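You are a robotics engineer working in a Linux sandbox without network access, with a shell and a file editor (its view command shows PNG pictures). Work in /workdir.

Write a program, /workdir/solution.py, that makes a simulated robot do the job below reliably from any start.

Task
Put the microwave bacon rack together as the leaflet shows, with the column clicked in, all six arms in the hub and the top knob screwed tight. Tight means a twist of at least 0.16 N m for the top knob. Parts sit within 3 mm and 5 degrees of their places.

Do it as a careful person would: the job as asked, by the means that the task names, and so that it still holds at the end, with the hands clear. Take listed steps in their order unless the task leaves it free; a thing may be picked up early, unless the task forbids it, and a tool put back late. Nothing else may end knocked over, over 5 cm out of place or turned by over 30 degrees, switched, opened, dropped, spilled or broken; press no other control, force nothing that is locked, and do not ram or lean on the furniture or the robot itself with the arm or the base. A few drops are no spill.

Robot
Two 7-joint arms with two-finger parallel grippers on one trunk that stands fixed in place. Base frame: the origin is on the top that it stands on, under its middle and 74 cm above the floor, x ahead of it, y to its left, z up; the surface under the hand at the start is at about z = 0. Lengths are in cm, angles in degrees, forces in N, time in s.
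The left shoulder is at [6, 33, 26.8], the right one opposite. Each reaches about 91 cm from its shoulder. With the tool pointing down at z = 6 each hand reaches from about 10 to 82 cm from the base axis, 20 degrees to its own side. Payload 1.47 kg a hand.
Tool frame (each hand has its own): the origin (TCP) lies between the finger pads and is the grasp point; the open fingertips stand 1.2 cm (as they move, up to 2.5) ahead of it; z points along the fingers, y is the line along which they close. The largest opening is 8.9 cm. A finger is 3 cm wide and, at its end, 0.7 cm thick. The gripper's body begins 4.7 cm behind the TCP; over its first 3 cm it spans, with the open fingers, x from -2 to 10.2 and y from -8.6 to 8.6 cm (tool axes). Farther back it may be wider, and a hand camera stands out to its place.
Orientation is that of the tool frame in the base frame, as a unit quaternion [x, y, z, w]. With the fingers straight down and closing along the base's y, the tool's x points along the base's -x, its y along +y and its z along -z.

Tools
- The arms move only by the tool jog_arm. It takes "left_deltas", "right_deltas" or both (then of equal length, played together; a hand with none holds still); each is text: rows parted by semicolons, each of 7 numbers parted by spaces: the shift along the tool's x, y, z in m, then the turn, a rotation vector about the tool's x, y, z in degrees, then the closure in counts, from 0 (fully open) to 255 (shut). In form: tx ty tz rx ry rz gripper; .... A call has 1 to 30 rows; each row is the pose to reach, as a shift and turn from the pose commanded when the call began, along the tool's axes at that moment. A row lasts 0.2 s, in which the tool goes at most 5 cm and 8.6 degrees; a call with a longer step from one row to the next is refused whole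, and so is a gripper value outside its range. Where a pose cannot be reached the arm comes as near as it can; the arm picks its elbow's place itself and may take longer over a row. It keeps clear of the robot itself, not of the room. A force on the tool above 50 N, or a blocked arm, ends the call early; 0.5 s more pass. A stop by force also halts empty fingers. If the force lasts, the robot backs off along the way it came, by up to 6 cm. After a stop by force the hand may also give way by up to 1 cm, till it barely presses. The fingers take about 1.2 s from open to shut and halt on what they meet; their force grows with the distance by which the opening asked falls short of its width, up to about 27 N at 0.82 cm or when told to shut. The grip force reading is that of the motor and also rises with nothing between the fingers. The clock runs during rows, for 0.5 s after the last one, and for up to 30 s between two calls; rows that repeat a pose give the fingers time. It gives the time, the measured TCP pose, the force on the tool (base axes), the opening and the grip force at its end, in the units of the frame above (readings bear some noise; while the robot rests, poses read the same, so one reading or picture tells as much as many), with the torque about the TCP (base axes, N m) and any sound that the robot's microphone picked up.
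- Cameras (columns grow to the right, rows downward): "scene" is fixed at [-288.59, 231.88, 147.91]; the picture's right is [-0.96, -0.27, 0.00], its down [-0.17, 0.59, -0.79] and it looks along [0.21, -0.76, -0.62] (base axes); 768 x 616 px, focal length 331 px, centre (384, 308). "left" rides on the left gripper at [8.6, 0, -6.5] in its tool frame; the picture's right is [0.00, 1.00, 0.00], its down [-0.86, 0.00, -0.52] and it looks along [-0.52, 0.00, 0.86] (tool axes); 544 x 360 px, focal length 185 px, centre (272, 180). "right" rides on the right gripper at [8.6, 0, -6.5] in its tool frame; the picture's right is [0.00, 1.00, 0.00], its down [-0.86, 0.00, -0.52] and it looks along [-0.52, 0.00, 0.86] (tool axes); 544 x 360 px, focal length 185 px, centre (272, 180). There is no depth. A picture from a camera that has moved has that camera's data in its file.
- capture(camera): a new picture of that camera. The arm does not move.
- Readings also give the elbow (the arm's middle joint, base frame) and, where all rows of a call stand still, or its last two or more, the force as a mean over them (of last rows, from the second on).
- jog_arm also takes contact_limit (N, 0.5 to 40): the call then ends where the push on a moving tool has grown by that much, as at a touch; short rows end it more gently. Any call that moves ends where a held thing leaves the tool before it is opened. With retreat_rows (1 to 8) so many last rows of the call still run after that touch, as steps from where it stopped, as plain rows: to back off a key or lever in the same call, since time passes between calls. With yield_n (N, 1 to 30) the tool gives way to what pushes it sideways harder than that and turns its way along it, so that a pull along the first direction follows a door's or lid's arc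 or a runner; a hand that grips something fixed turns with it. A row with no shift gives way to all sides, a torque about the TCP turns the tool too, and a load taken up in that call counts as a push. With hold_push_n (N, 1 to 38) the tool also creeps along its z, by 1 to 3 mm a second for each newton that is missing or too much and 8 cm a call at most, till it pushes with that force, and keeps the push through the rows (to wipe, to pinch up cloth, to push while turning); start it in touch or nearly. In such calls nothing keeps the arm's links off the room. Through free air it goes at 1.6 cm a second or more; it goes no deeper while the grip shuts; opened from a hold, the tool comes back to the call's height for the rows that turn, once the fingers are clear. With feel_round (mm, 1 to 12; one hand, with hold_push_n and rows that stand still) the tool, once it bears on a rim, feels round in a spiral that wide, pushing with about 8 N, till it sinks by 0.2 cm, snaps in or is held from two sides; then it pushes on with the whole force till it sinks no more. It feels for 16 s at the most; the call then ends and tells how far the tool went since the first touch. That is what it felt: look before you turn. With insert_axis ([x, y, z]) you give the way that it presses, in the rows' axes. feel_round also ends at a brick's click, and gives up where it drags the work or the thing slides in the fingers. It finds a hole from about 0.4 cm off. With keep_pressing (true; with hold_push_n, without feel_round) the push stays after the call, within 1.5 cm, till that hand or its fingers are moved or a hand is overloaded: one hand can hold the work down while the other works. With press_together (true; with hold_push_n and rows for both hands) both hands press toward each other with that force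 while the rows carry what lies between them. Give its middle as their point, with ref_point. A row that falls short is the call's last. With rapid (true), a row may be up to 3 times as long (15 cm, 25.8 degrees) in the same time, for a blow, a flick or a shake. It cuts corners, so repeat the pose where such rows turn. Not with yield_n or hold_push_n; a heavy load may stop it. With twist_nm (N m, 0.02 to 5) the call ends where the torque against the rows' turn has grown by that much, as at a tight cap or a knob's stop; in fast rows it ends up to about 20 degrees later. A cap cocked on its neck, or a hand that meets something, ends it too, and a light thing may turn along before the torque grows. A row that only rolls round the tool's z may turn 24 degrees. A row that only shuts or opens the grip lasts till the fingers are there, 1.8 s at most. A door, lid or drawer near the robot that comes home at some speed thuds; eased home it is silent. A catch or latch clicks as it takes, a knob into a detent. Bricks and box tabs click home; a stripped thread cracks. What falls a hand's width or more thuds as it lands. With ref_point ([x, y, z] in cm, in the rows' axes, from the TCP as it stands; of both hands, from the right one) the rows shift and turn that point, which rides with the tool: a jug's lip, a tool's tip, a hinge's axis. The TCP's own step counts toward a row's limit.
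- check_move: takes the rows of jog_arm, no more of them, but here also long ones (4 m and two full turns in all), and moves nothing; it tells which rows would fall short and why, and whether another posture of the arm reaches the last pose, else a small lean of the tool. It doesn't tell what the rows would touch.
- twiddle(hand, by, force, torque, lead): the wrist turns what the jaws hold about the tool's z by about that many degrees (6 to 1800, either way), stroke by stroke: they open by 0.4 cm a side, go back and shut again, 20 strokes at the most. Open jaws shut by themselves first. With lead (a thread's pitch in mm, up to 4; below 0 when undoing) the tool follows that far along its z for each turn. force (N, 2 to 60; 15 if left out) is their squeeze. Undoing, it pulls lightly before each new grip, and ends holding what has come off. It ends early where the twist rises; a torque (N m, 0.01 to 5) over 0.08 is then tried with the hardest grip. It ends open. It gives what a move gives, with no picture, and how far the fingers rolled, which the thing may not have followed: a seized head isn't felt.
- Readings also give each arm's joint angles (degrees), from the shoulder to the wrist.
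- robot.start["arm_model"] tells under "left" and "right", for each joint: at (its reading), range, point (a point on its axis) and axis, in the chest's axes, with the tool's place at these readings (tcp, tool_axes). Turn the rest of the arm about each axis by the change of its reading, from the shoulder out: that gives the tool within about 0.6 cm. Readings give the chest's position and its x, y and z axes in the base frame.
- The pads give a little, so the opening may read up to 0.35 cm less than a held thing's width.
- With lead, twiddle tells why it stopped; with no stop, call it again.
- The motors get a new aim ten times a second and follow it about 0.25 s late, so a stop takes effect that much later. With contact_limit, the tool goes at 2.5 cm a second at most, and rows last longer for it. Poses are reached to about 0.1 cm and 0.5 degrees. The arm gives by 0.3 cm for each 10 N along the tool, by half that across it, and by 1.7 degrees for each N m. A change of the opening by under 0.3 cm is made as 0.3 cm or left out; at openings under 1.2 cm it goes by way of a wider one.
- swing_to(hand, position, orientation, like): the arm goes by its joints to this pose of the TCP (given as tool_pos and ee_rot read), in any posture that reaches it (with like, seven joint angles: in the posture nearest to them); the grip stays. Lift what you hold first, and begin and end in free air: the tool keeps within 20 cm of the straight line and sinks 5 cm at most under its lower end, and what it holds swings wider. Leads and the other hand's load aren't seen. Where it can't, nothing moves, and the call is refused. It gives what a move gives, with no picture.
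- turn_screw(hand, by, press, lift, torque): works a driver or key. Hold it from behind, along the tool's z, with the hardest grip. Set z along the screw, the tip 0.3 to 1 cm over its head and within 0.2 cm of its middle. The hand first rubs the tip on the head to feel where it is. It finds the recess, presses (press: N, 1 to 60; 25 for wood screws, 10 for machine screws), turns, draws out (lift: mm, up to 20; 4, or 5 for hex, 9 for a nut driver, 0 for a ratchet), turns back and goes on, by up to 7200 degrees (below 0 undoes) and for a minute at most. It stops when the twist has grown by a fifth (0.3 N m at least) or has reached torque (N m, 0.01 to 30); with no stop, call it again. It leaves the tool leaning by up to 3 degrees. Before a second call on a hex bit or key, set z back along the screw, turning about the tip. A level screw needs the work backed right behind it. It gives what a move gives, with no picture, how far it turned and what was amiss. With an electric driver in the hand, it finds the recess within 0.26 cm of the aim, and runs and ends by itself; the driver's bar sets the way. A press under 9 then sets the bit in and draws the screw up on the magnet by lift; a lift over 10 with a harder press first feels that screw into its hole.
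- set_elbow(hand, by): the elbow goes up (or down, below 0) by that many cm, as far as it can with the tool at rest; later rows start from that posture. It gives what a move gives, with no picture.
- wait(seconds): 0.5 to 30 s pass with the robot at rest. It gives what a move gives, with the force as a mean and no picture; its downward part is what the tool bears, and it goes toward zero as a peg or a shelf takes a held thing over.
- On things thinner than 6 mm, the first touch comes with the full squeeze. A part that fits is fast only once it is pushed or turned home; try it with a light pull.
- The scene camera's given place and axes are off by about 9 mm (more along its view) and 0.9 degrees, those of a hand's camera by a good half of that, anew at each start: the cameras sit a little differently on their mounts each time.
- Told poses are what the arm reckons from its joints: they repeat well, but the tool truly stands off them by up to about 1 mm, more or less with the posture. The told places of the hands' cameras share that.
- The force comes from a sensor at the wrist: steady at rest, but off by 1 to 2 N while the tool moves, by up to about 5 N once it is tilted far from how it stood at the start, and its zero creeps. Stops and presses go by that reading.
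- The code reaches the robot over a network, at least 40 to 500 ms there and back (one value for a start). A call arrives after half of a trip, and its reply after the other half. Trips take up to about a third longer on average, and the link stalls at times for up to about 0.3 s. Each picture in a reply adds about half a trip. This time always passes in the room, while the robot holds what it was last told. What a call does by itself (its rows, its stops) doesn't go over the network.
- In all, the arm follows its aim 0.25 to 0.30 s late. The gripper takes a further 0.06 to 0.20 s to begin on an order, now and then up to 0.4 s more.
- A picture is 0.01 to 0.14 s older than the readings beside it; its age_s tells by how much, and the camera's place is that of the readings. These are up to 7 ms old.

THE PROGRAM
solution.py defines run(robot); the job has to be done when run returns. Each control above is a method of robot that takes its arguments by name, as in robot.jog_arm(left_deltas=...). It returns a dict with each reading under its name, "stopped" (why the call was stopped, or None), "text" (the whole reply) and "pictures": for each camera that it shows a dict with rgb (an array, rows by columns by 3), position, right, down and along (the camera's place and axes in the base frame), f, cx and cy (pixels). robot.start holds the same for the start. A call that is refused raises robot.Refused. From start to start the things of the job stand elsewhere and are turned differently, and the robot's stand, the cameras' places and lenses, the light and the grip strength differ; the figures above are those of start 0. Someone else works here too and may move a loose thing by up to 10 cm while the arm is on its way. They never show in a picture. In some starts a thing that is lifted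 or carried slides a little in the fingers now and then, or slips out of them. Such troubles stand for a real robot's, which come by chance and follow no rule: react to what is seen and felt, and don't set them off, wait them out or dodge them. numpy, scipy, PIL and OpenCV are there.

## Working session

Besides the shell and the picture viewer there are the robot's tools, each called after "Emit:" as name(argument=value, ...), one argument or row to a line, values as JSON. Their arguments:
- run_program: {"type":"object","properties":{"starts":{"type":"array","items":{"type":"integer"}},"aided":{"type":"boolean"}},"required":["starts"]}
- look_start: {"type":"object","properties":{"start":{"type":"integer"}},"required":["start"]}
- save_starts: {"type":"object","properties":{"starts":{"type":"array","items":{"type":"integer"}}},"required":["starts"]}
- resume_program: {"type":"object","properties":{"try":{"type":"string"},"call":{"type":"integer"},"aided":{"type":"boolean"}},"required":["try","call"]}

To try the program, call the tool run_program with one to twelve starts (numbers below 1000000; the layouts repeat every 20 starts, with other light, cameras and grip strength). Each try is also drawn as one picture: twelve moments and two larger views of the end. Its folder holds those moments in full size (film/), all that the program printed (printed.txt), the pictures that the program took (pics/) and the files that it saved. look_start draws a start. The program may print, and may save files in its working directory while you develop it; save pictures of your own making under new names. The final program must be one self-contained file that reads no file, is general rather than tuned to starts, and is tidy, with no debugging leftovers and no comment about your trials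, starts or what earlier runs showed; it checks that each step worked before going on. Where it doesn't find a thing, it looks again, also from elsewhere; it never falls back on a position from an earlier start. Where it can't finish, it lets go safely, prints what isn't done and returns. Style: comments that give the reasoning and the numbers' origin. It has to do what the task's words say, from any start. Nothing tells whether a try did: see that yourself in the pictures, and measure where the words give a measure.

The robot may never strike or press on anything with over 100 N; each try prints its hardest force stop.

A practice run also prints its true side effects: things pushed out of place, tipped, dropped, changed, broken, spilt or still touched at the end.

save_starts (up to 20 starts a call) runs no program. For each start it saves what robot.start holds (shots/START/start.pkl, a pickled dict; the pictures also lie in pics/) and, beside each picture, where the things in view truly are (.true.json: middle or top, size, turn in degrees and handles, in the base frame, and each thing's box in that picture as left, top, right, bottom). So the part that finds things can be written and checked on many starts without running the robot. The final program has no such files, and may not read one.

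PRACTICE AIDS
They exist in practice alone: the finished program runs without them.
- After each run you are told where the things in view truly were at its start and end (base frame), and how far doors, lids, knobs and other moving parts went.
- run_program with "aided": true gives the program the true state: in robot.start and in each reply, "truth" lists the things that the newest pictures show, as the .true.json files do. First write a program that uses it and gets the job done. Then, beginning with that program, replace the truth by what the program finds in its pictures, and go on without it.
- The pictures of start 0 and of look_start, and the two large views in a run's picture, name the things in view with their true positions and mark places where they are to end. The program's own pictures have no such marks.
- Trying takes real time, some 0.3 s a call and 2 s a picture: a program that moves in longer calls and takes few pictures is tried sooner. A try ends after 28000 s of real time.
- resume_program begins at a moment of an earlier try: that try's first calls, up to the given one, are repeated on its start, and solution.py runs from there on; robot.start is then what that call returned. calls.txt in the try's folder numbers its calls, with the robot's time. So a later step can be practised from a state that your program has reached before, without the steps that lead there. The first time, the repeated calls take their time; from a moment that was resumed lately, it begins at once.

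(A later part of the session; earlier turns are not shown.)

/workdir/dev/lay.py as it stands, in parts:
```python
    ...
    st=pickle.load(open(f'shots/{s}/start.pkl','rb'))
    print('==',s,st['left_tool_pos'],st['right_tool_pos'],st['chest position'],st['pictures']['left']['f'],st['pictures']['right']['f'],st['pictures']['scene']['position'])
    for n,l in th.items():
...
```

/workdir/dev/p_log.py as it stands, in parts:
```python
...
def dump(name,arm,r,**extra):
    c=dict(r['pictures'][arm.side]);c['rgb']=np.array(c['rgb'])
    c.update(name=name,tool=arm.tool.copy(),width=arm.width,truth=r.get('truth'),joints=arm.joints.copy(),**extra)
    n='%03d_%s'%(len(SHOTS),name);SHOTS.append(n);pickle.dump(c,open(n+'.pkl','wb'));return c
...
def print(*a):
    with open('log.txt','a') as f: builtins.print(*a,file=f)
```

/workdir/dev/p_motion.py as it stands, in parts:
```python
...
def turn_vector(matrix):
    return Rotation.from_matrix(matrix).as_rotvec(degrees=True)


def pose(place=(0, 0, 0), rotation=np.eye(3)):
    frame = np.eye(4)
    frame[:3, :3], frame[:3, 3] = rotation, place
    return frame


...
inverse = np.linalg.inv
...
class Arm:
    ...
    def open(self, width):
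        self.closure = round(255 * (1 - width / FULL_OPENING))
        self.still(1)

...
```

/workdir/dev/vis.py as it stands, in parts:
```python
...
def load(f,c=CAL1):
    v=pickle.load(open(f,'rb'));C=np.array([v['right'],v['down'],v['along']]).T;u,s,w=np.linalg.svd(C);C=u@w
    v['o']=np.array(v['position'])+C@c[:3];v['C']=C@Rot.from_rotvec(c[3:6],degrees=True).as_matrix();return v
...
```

```bash
cd /workdir; cat dev/t1.py; cat dev/m.py; ls runs; ls runs/020_start10 | head -150 | tr '\n' ' '
```

```text
class Job:
    def __init__(s,robot):
        s.robot=robot;s.L=Arm(robot,'left');s.R=Arm(robot,'right');s.T={};s.arms=[];s.take(robot.start.get('truth'))
    def take(s,tr):
        s.seen=tr
        for t in tr or []:
            if t['name']=='rack arm':
                c=np.array(t['centre'])
                if c[2]<2.5 and not any(np.linalg.norm(c-a['centre'])<2 for a in s.arms): s.arms.append(t)
            else:
                o=s.T.get(t['name'])
                if o and t['centre'][2]<11 and abs(t['centre'][2]-o['centre'][2])<.2 and np.linalg.norm(np.array(o['centre'])-t['centre'])>.5: print('MOVED',o,t)
                s.T[t['name']]=t
    def snap(s,name):
        r=s.robot.capture(camera='left');dump(name,s.L,r);s.take(r['truth'])
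    def get(s,name,near=None):
        if name=='rack arm':
            t=min([t for t in s.seen if t['name']==name],key=lambda t:np.linalg.norm(np.array(t['centre'])-near))
        else: t=s.T[name]
        return np.array(t['centre']),t['yaw'],t['tilt']
    def travel(s,goal):
        L=s.L
        if L.tool[2,3]<27: s.up()
        q=L.posture(goal)
        while q is None:
            goal=shifted(goal,-2*turn(UP*L.bearing(goal[:3,3]))[:,0]);q=L.posture(goal)
        L.swing(q,goal)
        if L.stopped or L.miss(goal)>.5: brief(L,'SWING SHORT')
    def up(s,z=28):
        L=s.L;g=at_height(L.tool,z);v=g[:2,3]-L.pivots[0,:2];d=np.linalg.norm(v)
        if d>64:
            L.move(at_height(L.tool,11));g=shifted(g,np.r_[v/d*(64-d),0])
        L.move(g)
    def go(s,g,**k):
        s.L.move(g,**k)
        if s.L.stopped or s.L.miss(g)>.4: brief(s.L,'SHORT %s'%g[:3,3])
    def pitch(s,c): return math.degrees(math.asin(max(0,23.5-np.linalg.norm(c[:2]-s.L.pivots[0,:2]))/24.7))
    def pick(s,tag,name,psi,z,opening,off=0,near=None,nadir=True,r=None):
        L=s.L
        def grasp():
            c,y,t=s.get(name,near);h=psi(c,y);p=s.pitch(c if r is None else r) if z<10 else 0;g=hand_down(np.r_[c[:2],z-1.9+1.5*math.sin(math.radians(p))]+turn(UP*h)[:,0]*off,h,p);return shifted(g,-1.9*g[:3,2])
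        g=grasp() if near is None else hand_down(near,psi(near,-90))
        s.travel(at_height(g,28));L.open(opening);s.snap(tag+'_over');g=grasp()
        if nadir:
            s.go(shifted(at_height(g,max(z+7,12)+(2 if z>10 else 0)),-g[:3,0]*nadir));s.snap(tag+'_nadir');g=grasp()
        s.go(at_height(g,z+(5 if z<10 else 8)));s.snap(tag+'_hover');g=grasp()
        L.settle(g);L.shut();brief(L,tag+' shut');s.snap(tag+'_held0')
        c,y,t=s.get(name,g[:3,3]);s.inh=inverse(L.tool)@upright(c,y);print('inhand',s.inh[:3,3])
        s.up()
    def check(s,tag,name):
        s.snap(tag);c,y,t=s.get(name,apply(s.L.tool,s.inh[:3,3]));now=inverse(s.L.tool)@upright(c,y);d=now[:3,3]-s.inh[:3,3]
        dy=wrap(yaw_of(inverse(s.inh)@now))
        if np.abs(d).max()>.15 or t>1 or abs(dy)>1.5:
            print('SLIP',tag,d,t,dy,s.L.width)
            if np.abs(d).max()>3: raise Trouble('lost')
            s.inh=now
    def place(s,tag,name,target,first,opening,heading,period,push=0):
        L=s.L
        def goal():
            c,y=target();g=upright(c,y)@inverse(s.inh);h=heading_of(g);y+=period*round(wrap(heading-h)/period) if period>1 else wrap(heading-h)
            return upright(c,y)@inverse(s.inh)
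        g=goal();s.travel(at_height(g,max(28,g[2,3]+first+3)));s.check(tag+'_carry',name);g=goal()
        s.go(shifted(g,UP*(first+1.2)));s.check(tag+'_held1',name);g=goal()
        L.settle(shifted(g,UP*(first+.3)),.03)
        for i in range(4):
            f=L.force[2];L.move(shifted(g,-UP*.4),step=.2,rest=0,contact_limit=4);brief(L,tag+' down %.2f'%(L.tool[2,3]-g[2,3]))
            if L.tool[2,3]-g[2,3]<.15: break
        if L.tool[2,3]-g[2,3]>.35:
            s.check(tag+'_stuck',name);g=goal()
        if L.tool[2,3]-g[2,3]>.35:
            L.still(5,hold_push_n=6);brief(L,'push %.2f'%(L.tool[2,3]-g[2,3]))
            if L.tool[2,3]-g[2,3]>.35:
                L.still(5,hold_push_n=8,feel_round=3);brief(L,'feel %.2f'%(L.tool[2,3]-g[2,3]))
        if push:
            L.still(8,hold_push_n=push);brief(L,'press');L.unload();brief(L,'ease')
        s.snap(tag+'_in')
        if opening:
            L.open(opening);s.go(shifted(L.tool,UP*6));s.snap(tag+'_done');print('RESULT',tag,s.get(name,apply(g,s.inh[:3,3])),target())
def run(robot):
  try:
    J=Job(robot);L,R=J.L,J.R
    R.swing([12,-10,0,110,0,60,-90]);R.swing([30,-10,0,40,0,60,-90]);brief(R)
    J.travel(hand_down([33,20,30],180));J.snap('survey0')
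    J.travel(hand_down([30,42,30],180));J.snap('survey1')
    J.travel(hand_down([28,-8,30],200));J.snap('survey2')
    c,y,_=J.get('drip dish');b=L.bearing(c)+180
    for k,(z,h,o) in enumerate([(28,-90,0),(28,90,0),(15,120,0),(15,0,0),(15,-120,0),(15,-90,-7),(15,-90,0),(15,-90,5)]):
        g=hand_down(np.r_[c[:2],z]+turn(UP*(b+h))[:,0]*o,b+h)
        J.travel(g) if z>20 else J.go(g)
        J.snap('cal%d'%k)
    def free(c,y): return L.bearing(c)+180
    def keyed(o): return lambda c,y: free(c,y)+wrap(y+o-free(c,y),60)
    def dish(z): return lambda:(np.r_[J.get('drip dish')[0][:2],z],J.get('drip dish')[1])
    b=free(c,0)
    col=J.get('rack column')[0];gr=J.get('round grate')[0]
    away=math.degrees(math.atan2(*(gr-col)[1::-1]))
    J.pick('grate','round grate',free,3.85,6.5,nadir=0,r=c)
    J.place('grate','round grate',dish(2.0),2.3,6.5,b,30)
    J.pick('column','rack column',keyed(30),16.3,3.2,nadir=0)
    J.place('column','rack column',dish(10.8),2.2,3.2,b,60,24)
    J.pick('hub','rack hub',free,5.2,4.5,nadir=0)
    J.place('hub','rack hub',dish(15.8),6.8,4.5,b,60)
    arms=sorted(J.arms,key=lambda t:-t['centre'][0]);print(len(arms),'arms')
    for k,t in zip((0,3,1,4,2,5),arms):
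        J.pick('arm%d'%k,'rack arm',lambda c,y:y,4.85,2.4,-1.4,np.array(t['centre']),nadir=0)
        def pocket():
            c,y,_=J.get('rack hub');return np.r_[c[:2],16.1]+turn(UP*(y+60*k))[:,0]*4.9,y+60*k
        J.place('arm%d'%k,'rack arm',pocket,1.7,2.4,pocket()[1],360)
    J.pick('shield','splatter shield',free,5.9,6,nadir=0)
    J.place('shield','splatter shield',dish(17.6),3.4,6,b,1)
    J.pick('knob','top knob',free,4.0,5,nadir=0)
    J.place('knob','top knob',dish(21.8),.3,5,b,1)
    c=J.get('top knob')[0];z=24.0
    J.go(hand_down([c[0],c[1],30],b));J.snap('screw_look')
    L.roll(-150)
    for i in range(12):
        L.settle(hand_down([c[0],c[1],z],b+150));L.shut();L.still(3,hold_push_n=12);t0=L.torque[2];z0=L.tool[2,3];h=heading_of(L.tool);q=L.joints[6]
        L.roll(300,23 if i<5 else 12,hold_push_n=12,twist_nm=.12);brief(L,'stroke %d t0 %.2f dz %.2f turned %d'%(i,t0,L.tool[2,3]-z0,q-L.joints[6]))
        z-=.125*(q-L.joints[6])/360
        if L.stopped:
            for k in range(15):
                if L.torque[2]-t0>.27: break
                L.roll(4,2,hold_push_n=12);brief(L,'tighten')
        done=L.torque[2]-t0>.27
        L.unload();L.open(4.6)
        if done: break
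        L.roll(L.joints[6]-q)
    J.up(32);J.snap('end');print([(t['name'],t['centre'],t['yaw'],t['tilt']) for t in J.seen if 'tray' not in t['name']])
  except Trouble as e: print('TROUBLE',e)
import sys,glob,pickle
from PIL import Image, ImageDraw
# m.py cols scale crop(0/1) files(pkl)...
cols=int(sys.argv[1]);sc=float(sys.argv[2]);crop=int(sys.argv[3]);fs=sys.argv[4:]
ims=[]
for f in fs:
    im=Image.fromarray(pickle.load(open(f,'rb'))['rgb']).rotate(180)
    if crop: im=im.crop((272-crop,70,272+crop,340))
    im=im.resize((int(im.width*sc),int(im.height*sc)),Image.LANCZOS)
    ImageDraw.Draw(im).text((3,3),f.split('start')[-1][:-4],fill=(255,255,0))
    ims.append(im)
w=max(i.width for i in ims);h=max(i.height for i in ims)
W=Image.new('RGB',(w*cols,h*((len(ims)+cols-1)//cols)))
for k,i in enumerate(ims): W.paste(i,(w*(k%cols),h*(k//cols)))
W.save('dev/m0.png')
002_start0
003_start1
004_start1
005_start1
006_start1
007_start1
008_start1
009_start1
010_start1
011_start1
012_start15
013_start1
014_start1
015_start1
016_start1
017_start0
017_start2
018_start3
018_start4
018_start5
018_start6
018_start7
018_start8
019_start17
019_start9
020_start10
020_start11
020_start12
020_start13
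020_start14
020_start15
020_start16
020_start18
020_start19
000_survey0.pkl 001_survey1.pkl 002_survey2.pkl 003_cal0.pkl 004_cal1.pkl 005_cal2.pkl 006_cal3.pkl 007_cal4.pkl 008_cal5.pkl 009_cal6.pkl 010_cal7.pkl 011_grate_over.pkl 012_grate_hover.pkl 013_grate_held0.pkl 014_grate_carry.pkl 015_grate_held1.pkl 016_grate_in.pkl 017_grate_done.pkl 018_column_over.pkl 019_column_hover.pkl 020_column_held0.pkl 021_column_carry.pkl 022_column_held1.pkl 023_column_in.pkl 024_column_done.pkl 025_hub_over.pkl 026_hub_hover.pkl 027_hub_held0.pkl 028_hub_carry.pkl 029_hub_held1.pkl 030_hub_in.pkl 031_hub_done.pkl 032_arm0_over.pkl 033_arm0_hover.pkl 034_arm0_held0.pkl 035_arm0_carry.pkl 036_arm0_held1.pkl 037_arm0_in.pkl 038_arm0_done.pkl 039_arm3_over.pkl 040_arm3_hover.pkl 041_arm3_held0.pkl 042_arm3_carry.pkl 043_arm3_held1.pkl 044_arm3_in.pkl 045_arm3_done.pkl 046_arm1_over.pkl 047_arm1_hover.pkl 048_arm1_held0.pkl 049_arm1_carry.pkl 050_arm1_held1.pkl 051_arm1_in.pkl 052_arm1_done.pkl 053_arm4_over.pkl 054_arm4_hover.pkl 055_arm4_held0.pkl 056_arm4_carry.pkl 057_arm4_held1.pkl 058_arm4_in.pkl 059_arm4_done.pkl 060_arm2_over.pkl 061_arm2_hover.pkl 062_arm2_held0.pkl 063_arm2_carry.pkl 064_arm2_held1.pkl 065_arm2_in.pkl 066_arm2_done.pkl 067_arm5_over.pkl 068_arm5_hover.pkl 069_arm5_held0.pkl 070_arm5_carry.pkl 071_arm5_held1.pkl 072_arm5_in.pkl 073_arm5_done.pkl 074_shield_over.pkl 075_shield_hover.pkl 076_shield_held0.pkl 077_shield_carry.pkl 078_shield_held1.pkl 079_shield_in.pkl 080_shield_done.pkl 081_knob_over.pkl 082_knob_hover.pkl 083_knob_held0.pkl 084_knob_carry.pkl 085_knob_held1.pkl 086_knob_in.pkl 087_knob_done.pkl 088_screw_look.pkl 089_end.pkl calls.txt film film.png log.txt pics printed.txt solution.py 
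```

```bash
cd /workdir; cat dev/vis.py; d=runs/020_start10; python dev/m.py 3 1 0 $d/00[0-9]*.pkl $d/010*.pkl $d/011*.pkl
```

```text
import pickle,numpy as np,cv2
from scipy.spatial.transform import Rotation as Rot
np.set_printoptions(precision=3,suppress=True,linewidth=150)
CAL1=np.array([-0.364,0.068,-0.645,-0.678,0.082,-0.079])
def load(f,c=CAL1):
    v=pickle.load(open(f,'rb'));C=np.array([v['right'],v['down'],v['along']]).T;u,s,w=np.linalg.svd(C);C=u@w
    v['o']=np.array(v['position'])+C@c[:3];v['C']=C@Rot.from_rotvec(c[3:6],degrees=True).as_matrix();return v
def proj(v,P):
    X=(np.asarray(P)-v['o'])@v['C'];return X[...,:2]/X[...,2:]*v['f']+[v['cx']-.5,v['cy']-.5]
def rect(v,c,e1,e2,half,s,gain=1,grid=1.0):
    # e1 right, e2 up
    hx,hy=half if np.ndim(half) else (half,half)
    a,b=np.meshgrid((np.arange(int(2*hx*s))+.5)/s-hx,hy-(np.arange(int(2*hy*s))+.5)/s)
    uv=proj(v,np.array(c)+a[...,None]*np.array(e1)+b[...,None]*np.array(e2)).astype('f4')
    im=cv2.remap(v['rgb'],uv[...,0],uv[...,1],cv2.INTER_CUBIC);im=np.clip(im*float(gain),0,255).astype('u1').copy()
    if grid:
      for i in range(-int(hx/grid),int(hx/grid)+1):
        for j in range(-int(hy/grid),int(hy/grid)+1):
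            cv2.drawMarker(im,(int((hx+i*grid)*s),int((hy-j*grid)*s)),(0,0,255) if i or j else (0,255,255),cv2.MARKER_CROSS,5)
    return im
def top(v,c,half,s,**k): return rect(v,c,[0,-1,0],[1,0,0],half,s,**k)
def save(ims,cols,f='dev/o.png'):
    h=max(i.shape[0] for i in ims);w=max(i.shape[1] for i in ims);W=np.zeros((h*((len(ims)+cols-1)//cols),w*cols,3),'u1')
    for k,i in enumerate(ims): W[h*(k//cols):h*(k//cols)+i.shape[0],w*(k%cols):w*(k%cols)+i.shape[1]]=i
    cv2.imwrite(f,W[:,:,::-1])
from scipy.optimize import least_squares
def Rz(a): return Rot.from_euler('z',a,degrees=True).as_matrix()
def prep(v,s=.6):
    v['im']=cv2.GaussianBlur(v['rgb'].astype('f4'),(0,0),s);return v
def seek(v,P,T,reach):
    u=proj(v,P);t=proj(v,P+.01*T)-u;t/=np.linalg.norm(t,axis=1)[:,None];n=np.c_[t[:,1],-t[:,0]]
    s=np.arange(-reach-1,reach+1.01,.5)
    pr=0
    for k in(-.7,0,.7):
        q=(u[:,None]+n[:,None]*s[None,:,None]+t[:,None]*k).astype('f4');pr=pr+cv2.remap(v['im'],q[...,0],q[...,1],cv2.INTER_CUBIC)/3
    g=np.linalg.norm(pr[:,2:]-pr[:,:-2],axis=2);s=s[1:-1]
    pk=(g[:,1:-1]>=g[:,2:])&(g[:,1:-1]>g[:,:-2]);sc=pk*g[:,1:-1]*np.exp(-.5*(s[1:-1]/reach)**2);j=sc.argmax(1)+1;i=np.arange(len(u))
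    a,b,c=g[i,j-1],g[i,j],g[i,j+1];d=s[j]+.25*(a-c)/np.minimum(a-2*b+c,-1e-6)
    ok=(sc.max(1)>0)&(u>3).all(1)&(u<[540,356]).all(1)
    return u+n*(d*ok)[:,None],n,ok*np.clip((b-3)/12,0,1)
def circ(r,z,n=60,c=(0,0)):
    a=np.arange(n)*2*np.pi/n;return np.c_[c[0]+r*np.cos(a),c[1]+r*np.sin(a),0*a+z],np.c_[-np.sin(a),np.cos(a),0*a]
def poly(pts,z,n=5,trim=.2):
    P=[];T=[]
    for a,b in zip(pts,np.roll(pts,-1,0)):
        for s in np.linspace(trim,1-trim,n): P.append([*(a+(b-a)*s),z]);T.append([*((b-a)/np.linalg.norm(b-a)),0])
    return np.array(P),np.array(T)
def cat(l): return np.vstack([a for a,b in l]),np.vstack([b for a,b in l])
def mfit(views,model,x,reaches=(3,2,1.5,1.2,1.2),draw=None):
    # model(x,v)->P,T
    x=np.array(x,float)
    for R in reaches:
        M=[seek(v,*model(x,v),R) for v in views]
        def res(y): return np.concatenate([((proj(v,model(y,v)[0])-m[0])*m[1]).sum(1)*m[2] for v,m in zip(views,M)])
        x=least_squares(res,x,loss='cauchy',f_scale=max(.25,R/5),x_scale=.1).x
    r=res(x);w=np.concatenate([m[2] for m in M]);return x,np.median(np.abs(r[w>.5])).round(2),((np.abs(r)<.5)&(w>.3)).mean().round(2)
def over(v,P,half=60,s=5):
    u=proj(v,P);c=np.round((u.max(0)+u.min(0))/2).astype(int);half=int(np.ptp(u,axis=0).max()/2+8);s=400/(2*half)
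    M=np.array([[s,0,200-s*c[0]],[0,s,200-s*c[1]]]);im=cv2.warpAffine(v['rgb'],M,(400,400),flags=cv2.INTER_CUBIC)
    for p in u@M[:,:2].T+M[:,2]: cv2.circle(im,(int(p[0]*8),int(p[1]*8)),8,(0,255,255),-1,cv2.LINE_AA,3)
    return im[::-1,::-1]
```

View /workdir/dev/m0.png

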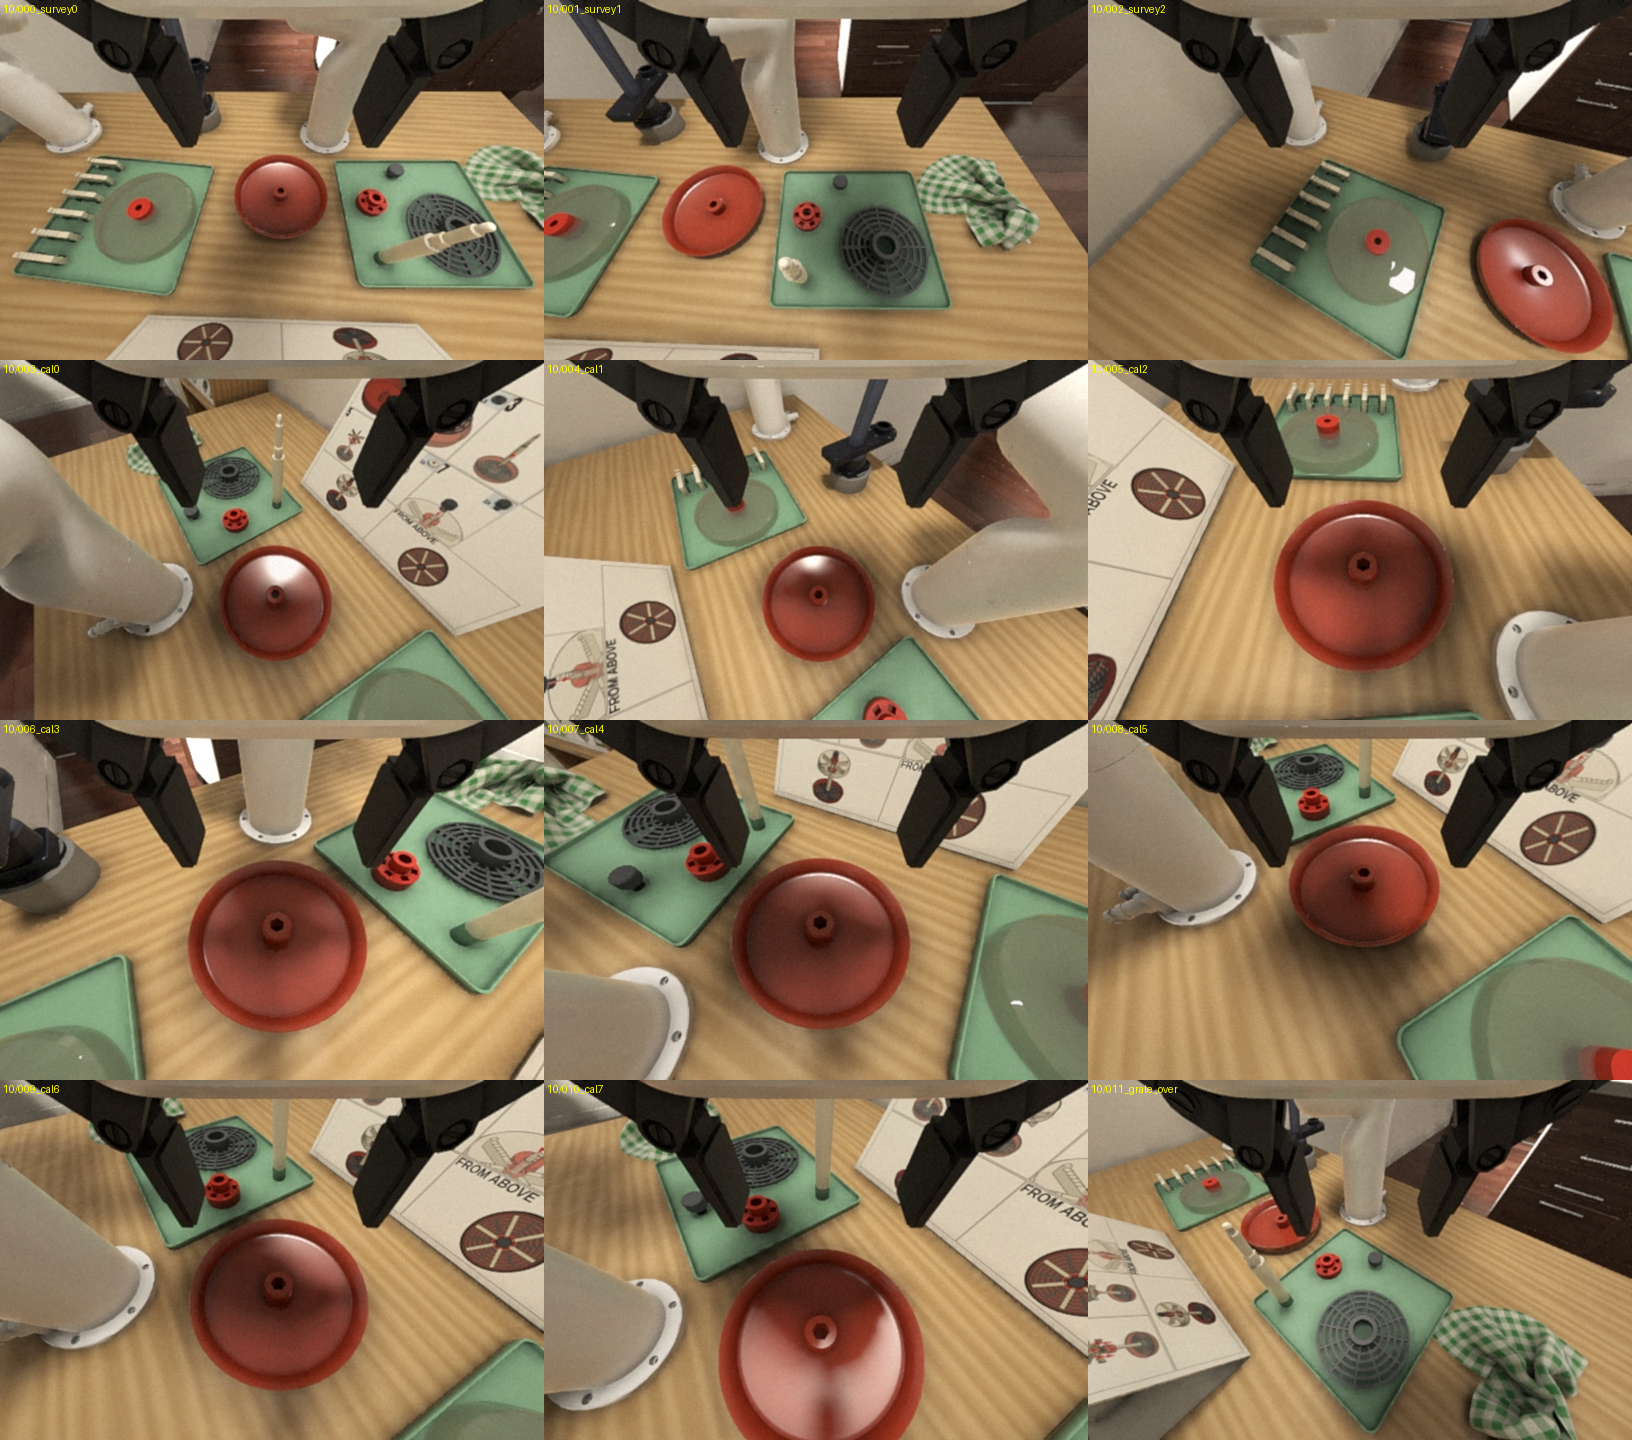

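```bash
cd /workdir; d=runs/020_start10; python dev/m.py 6 1.1 120 $d/01[2-7]*.pkl $d/019*.pkl $d/02[0-4]*.pkl $d/02[6-9]*.pkl $d/03[01]*.pkl $d/03[3-8]*.pkl $d/06[89]*.pkl $d/07[0-3]*.pkl
```

```text
(no output)
```

View /workdir/dev/m0.png

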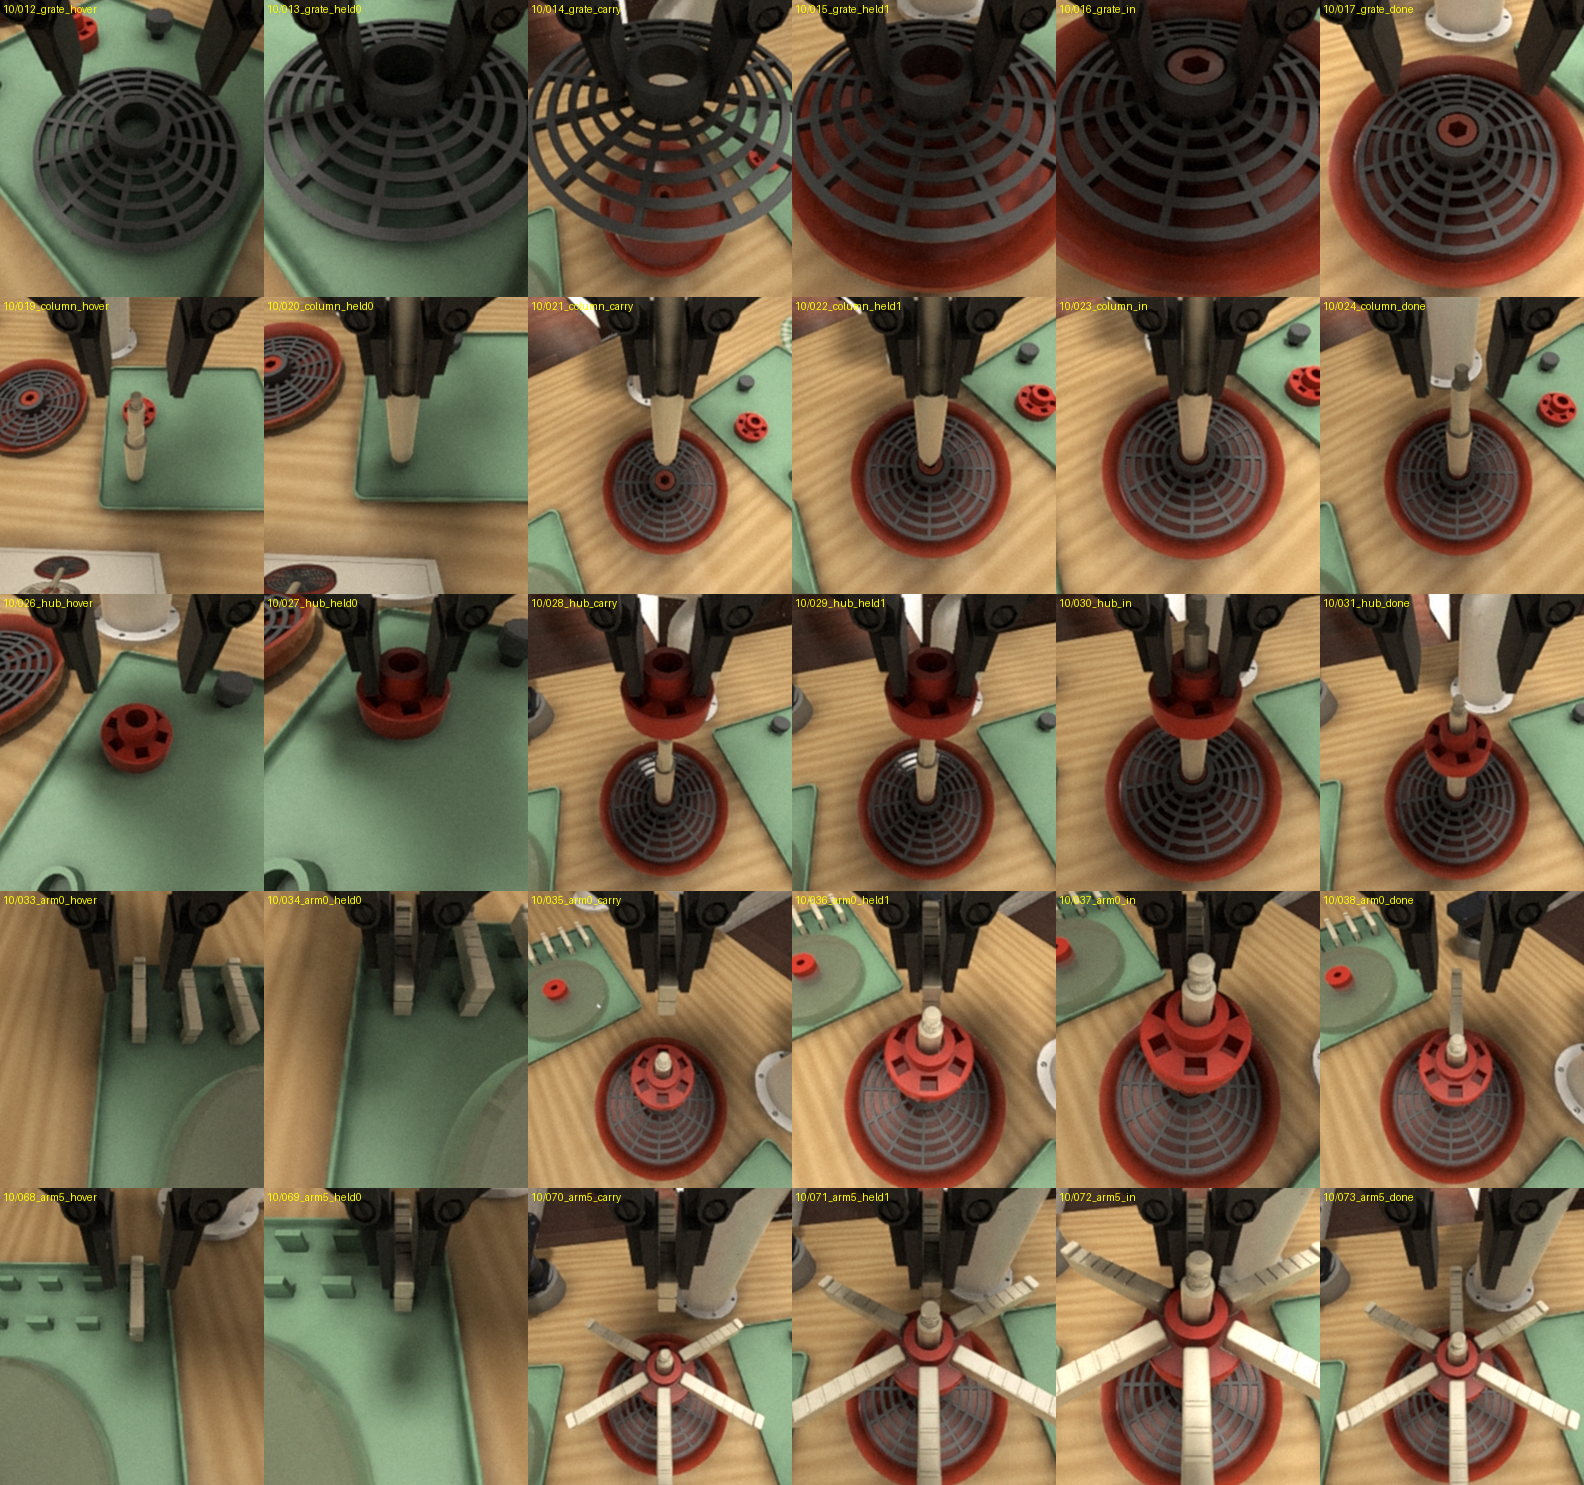

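```bash
cd /workdir; d=runs/020_start10; python dev/m.py 6 1.1 120 $d/07[4-9]*.pkl $d/08[0-9]*.pkl $d/018*.pkl $d/032*.pkl
```

```text
(no output)
```

View /workdir/dev/m0.png

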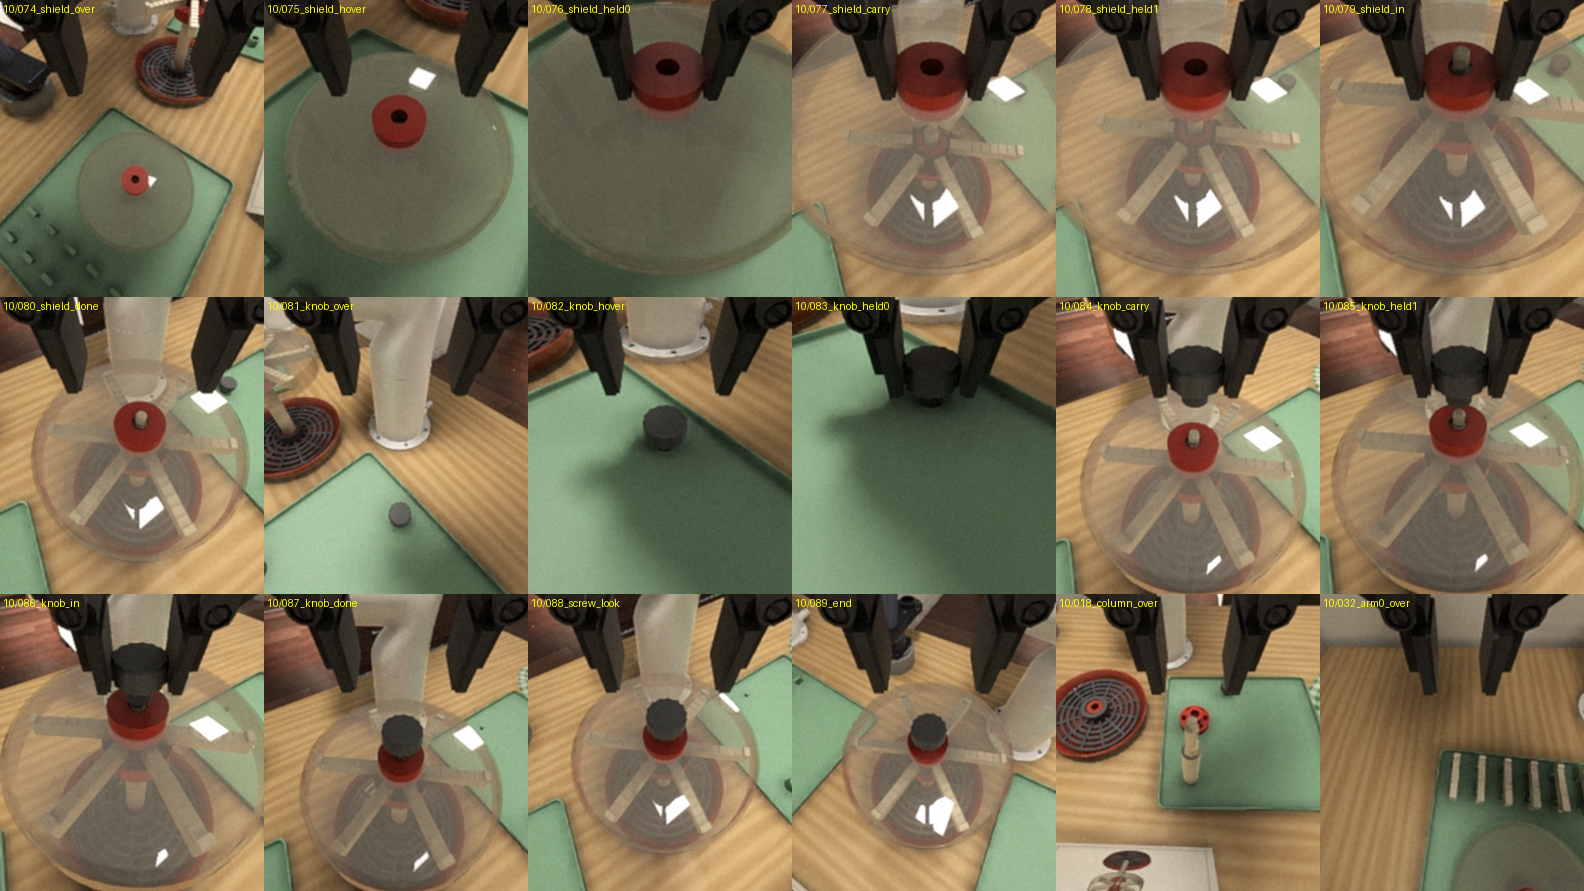

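```bash
cd /workdir; cat > dev/q1.py <<'E'
import pickle,glob,numpy as np,sys
sys.path.insert(0,'dev')
from p_motion import *
np.set_printoptions(precision=3,suppress=True,linewidth=170)
v=pickle.load(open('runs/020_start10/005_cal2.pkl','rb'))
for k in v:
    if k not in('rgb','truth'): print(k,repr(v[k]))
print(v['truth'][:3])
def cam(v): return pose(v['position'],Rotation.from_matrix(np.array([v['right'],v['down'],v['along']]).T).as_matrix())
for f in sorted(glob.glob('runs/020_start10/*.pkl'))[:32]:
    v=pickle.load(open(f,'rb'));m=inverse(v['tool'])@cam(v);print(v['name'],m[:3,3],turn_vector(m[:3,:3]),v['age_s'])
print(glob.glob('shots/*')[:3])
for s in glob.glob('shots/*/start.pkl')[:6]:
    st=pickle.load(open(s,'rb'));t=pose(st['left_tool_pos'],Rotation.from_quat(st['left_ee_rot']).as_matrix());m=inverse(t)@cam(st['pictures']['left']);print(m[:3,3],turn_vector(m[:3,:3]),st['left_ee_rot'],st['pictures']['left']['f'])
E
python dev/q1.py
```

```text
position array([24.12, 29.78, 21.4 ])
right array([ 0.998, -0.066,  0.004])
down array([-0.059, -0.852,  0.52 ])
along array([-0.031, -0.519, -0.854])
f 184.7
cx 272.0
cy 180.0
age_s 0.085
name 'cal2'
tool array([[ 0.066,  0.998,  0.001, 23.56 ],
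       [ 0.998, -0.066, -0.004, 21.19 ],
       [-0.004,  0.002, -1.   , 15.01 ],
       [ 0.   ,  0.   ,  0.   ,  1.   ]])
width 8.88
joints array([ 24. , -54.5,  10.5, 170.7,   9.6,  63.5, 112.1])
[{'name': 'drip dish', 'centre': [23.6, 21.2, 1.5], 'size': [19.0, 19.0, 3.0], 'yaw': -8.0, 'tilt': 0, 'foot_top_z': [0.0, 3.0]}, {'name': 'round grate', 'centre': [31.1, 53.7, 1.7], 'size': [15.8, 15.8, 2.4], 'yaw': -90.0, 'tilt': 0, 'foot_top_z': [0.4, 2.9]}, {'name': 'rack hub', 'centre': [25.5, 39.7, 2.2], 'size': [5.5, 5.6, 3.5], 'yaw': -90.0, 'tilt': 0, 'foot_top_z': [0.4, 3.9]}]
survey0 [ 8.653  0.043 -6.433] [-24.348 -24.372  87.679] 0.07
survey1 [ 8.653  0.058 -6.422] [-24.263 -24.418  87.527] 0.072
survey2 [ 8.632  0.004 -6.393] [-24.386 -24.369  87.565] 0.08
cal0 [ 8.657 -0.049 -6.412] [-24.341 -24.433  87.54 ] 0.073
cal1 [ 8.612  0.038 -6.425] [-24.451 -24.364  87.635] 0.087
cal2 [ 8.581 -0.002 -6.426] [-24.456 -24.259  87.619] 0.085
cal3 [ 8.669  0.03  -6.44 ] [-24.292 -24.305  87.621] 0.072
cal4 [ 8.648 -0.055 -6.423] [-24.392 -24.489  87.558] 0.069
cal5 [ 8.667 -0.007 -6.406] [-24.293 -24.536  87.628] 0.068
cal6 [ 8.664 -0.052 -6.438] [-24.366 -24.414  87.592] 0.09
cal7 [ 8.672 -0.021 -6.418] [-24.39  -24.463  87.604] 0.089
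grate_over [ 8.614  0.044 -6.394] [-24.487 -24.362  87.555] 0.065
grate_hover [ 8.611  0.05  -6.427] [-24.352 -24.305  87.575] 0.063
grate_held0 [ 8.614  0.033 -6.41 ] [-24.401 -24.337  87.569] 0.078
grate_carry [ 8.652  0.067 -6.482] [-24.33  -24.406  87.612] 0.065
grate_held1 [ 8.662  0.031 -6.413] [-24.333 -24.427  87.629] 0.063
grate_in [ 8.674  0.045 -6.416] [-24.354 -24.403  87.589] 0.074
grate_done [ 8.688  0.046 -6.429] [-24.387 -24.482  87.669] 0.062
column_over [ 8.63   0.034 -6.42 ] [-24.308 -24.379  87.59 ] 0.081
column_hover [ 8.67   0.045 -6.4  ] [-24.322 -24.384  87.577] 0.081
column_held0 [ 8.624  0.046 -6.444] [-24.332 -24.362  87.635] 0.093
column_carry [ 8.644  0.026 -6.423] [-24.315 -24.407  87.594] 0.064
column_held1 [ 8.67   0.033 -6.436] [-24.315 -24.389  87.634] 0.062
column_in [ 8.664  0.025 -6.434] [-24.302 -24.452  87.518] 0.065
column_done [ 8.696  0.043 -6.426] [-24.276 -24.389  87.666] 0.072
hub_over [ 8.64   0.036 -6.394] [-24.374 -24.364  87.642] 0.082
hub_hover [ 8.629  0.033 -6.455] [-24.267 -24.29   87.621] 0.094
hub_held0 [ 8.621  0.039 -6.414] [-24.348 -24.336  87.678] 0.073
hub_carry [ 8.67   0.01  -6.423] [-24.355 -24.343  87.561] 0.087
hub_held1 [ 8.665  0.057 -6.405] [-24.303 -24.387  87.565] 0.086
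hub_in [ 8.681  0.046 -6.414] [-24.241 -24.393  87.603] 0.063
hub_done [ 8.662  0.053 -6.411] [-24.224 -24.374  87.595] 0.074
['shots/3', 'shots/8', 'shots/5']
[ 8.6    0.027 -6.41 ] [-24.416 -24.399  87.641] [-0.001, 1.0, 0.0, 0.0] 184.7
[ 8.68   0.055 -6.4  ] [-24.522 -24.415  87.65 ] [-0.001, 1.0, -0.001, 0.0] 184.7
[ 8.707 -0.033 -6.427] [-24.333 -24.314  87.618] [-0.001, 1.0, 0.0, 0.001] 184.7
[ 8.65 -0.05 -6.44] [-24.336 -24.342  87.623] [0.0, 1.0, 0.0, 0.0] 184.7
[ 8.65  0.05 -6.42] [-24.353 -24.419  87.653] [0.0, 1.0, 0.0, 0.0] 184.7
[ 8.62  0.01 -6.38] [-24.391 -24.448  87.609] [0.0, 1.0, 0.0, 0.0] 184.7
```

```bash
cd /workdir; cat > dev/q1.py <<'E'
import pickle,glob,numpy as np,sys
sys.path.insert(0,'dev')
from p_motion import *
np.set_printoptions(precision=3,suppress=True,linewidth=170)
def cam(v): return pose(v['position'],Rotation.from_matrix(np.array([v['right'],v['down'],v['along']]).T).as_matrix())
for d in sorted(glob.glob('runs/020*'))[:5]:
    V=[pickle.load(open(f,'rb')) for f in sorted(glob.glob(d+'/*.pkl'))]
    A=np.vstack([np.c_[v['tool'][:3,:3],np.eye(3)[:,:2]] for v in V]);y=np.concatenate([v['position']-v['tool'][:3,3] for v in V])
    x=np.linalg.lstsq(A,y,rcond=None)[0];r=(y-A@x).reshape(-1,3);print(d,x,r.std(0),[(v['name'],q) for v,q in zip(V,r) if abs(q).max()>.06])
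    print(np.mean([turn_vector((inverse(v['tool'])@cam(v))[:3,:3]) for v in V],0),np.std([turn_vector((inverse(v['tool'])@cam(v))[:3,:3]) for v in V],0))
E
python dev/q1.py
```

```text
runs/020_start10 [ 8.63  -0.    -6.423  0.013 -0.051] [0.015 0.015 0.018] []
[-24.373 -24.381  87.621] [0.071 0.061 0.05 ]
runs/020_start11 [ 8.63  -0.005 -6.424  0.05   0.022] [0.017 0.019 0.019] []
[-24.409 -24.362  87.506] [0.051 0.053 0.054]
runs/020_start12 [ 8.637 -0.004 -6.403  0.016 -0.072] [0.02  0.017 0.019] []
[-24.413 -24.409  87.568] [0.06  0.058 0.041]
runs/020_start13 [ 8.633  0.001 -6.427 -0.032  0.032] [0.021 0.021 0.022] [('cal1', array([-0.025,  0.065, -0.011])), ('cal2', array([ 0.073, -0.005,  0.005])), ('arm1_hover', array([ 0.007, -0.02 ,  0.092])), ('arm1_held1', array([ 0.062, -0.038,  0.023]))]
[-24.387 -24.428  87.549] [0.076 0.08  0.056]
runs/020_start14 [ 8.631  0.    -6.426  0.045 -0.017] [0.014 0.017 0.017] [('arm1_carry', array([0.017, 0.018, 0.062]))]
[-24.404 -24.387  87.582] [0.065 0.059 0.047]
```

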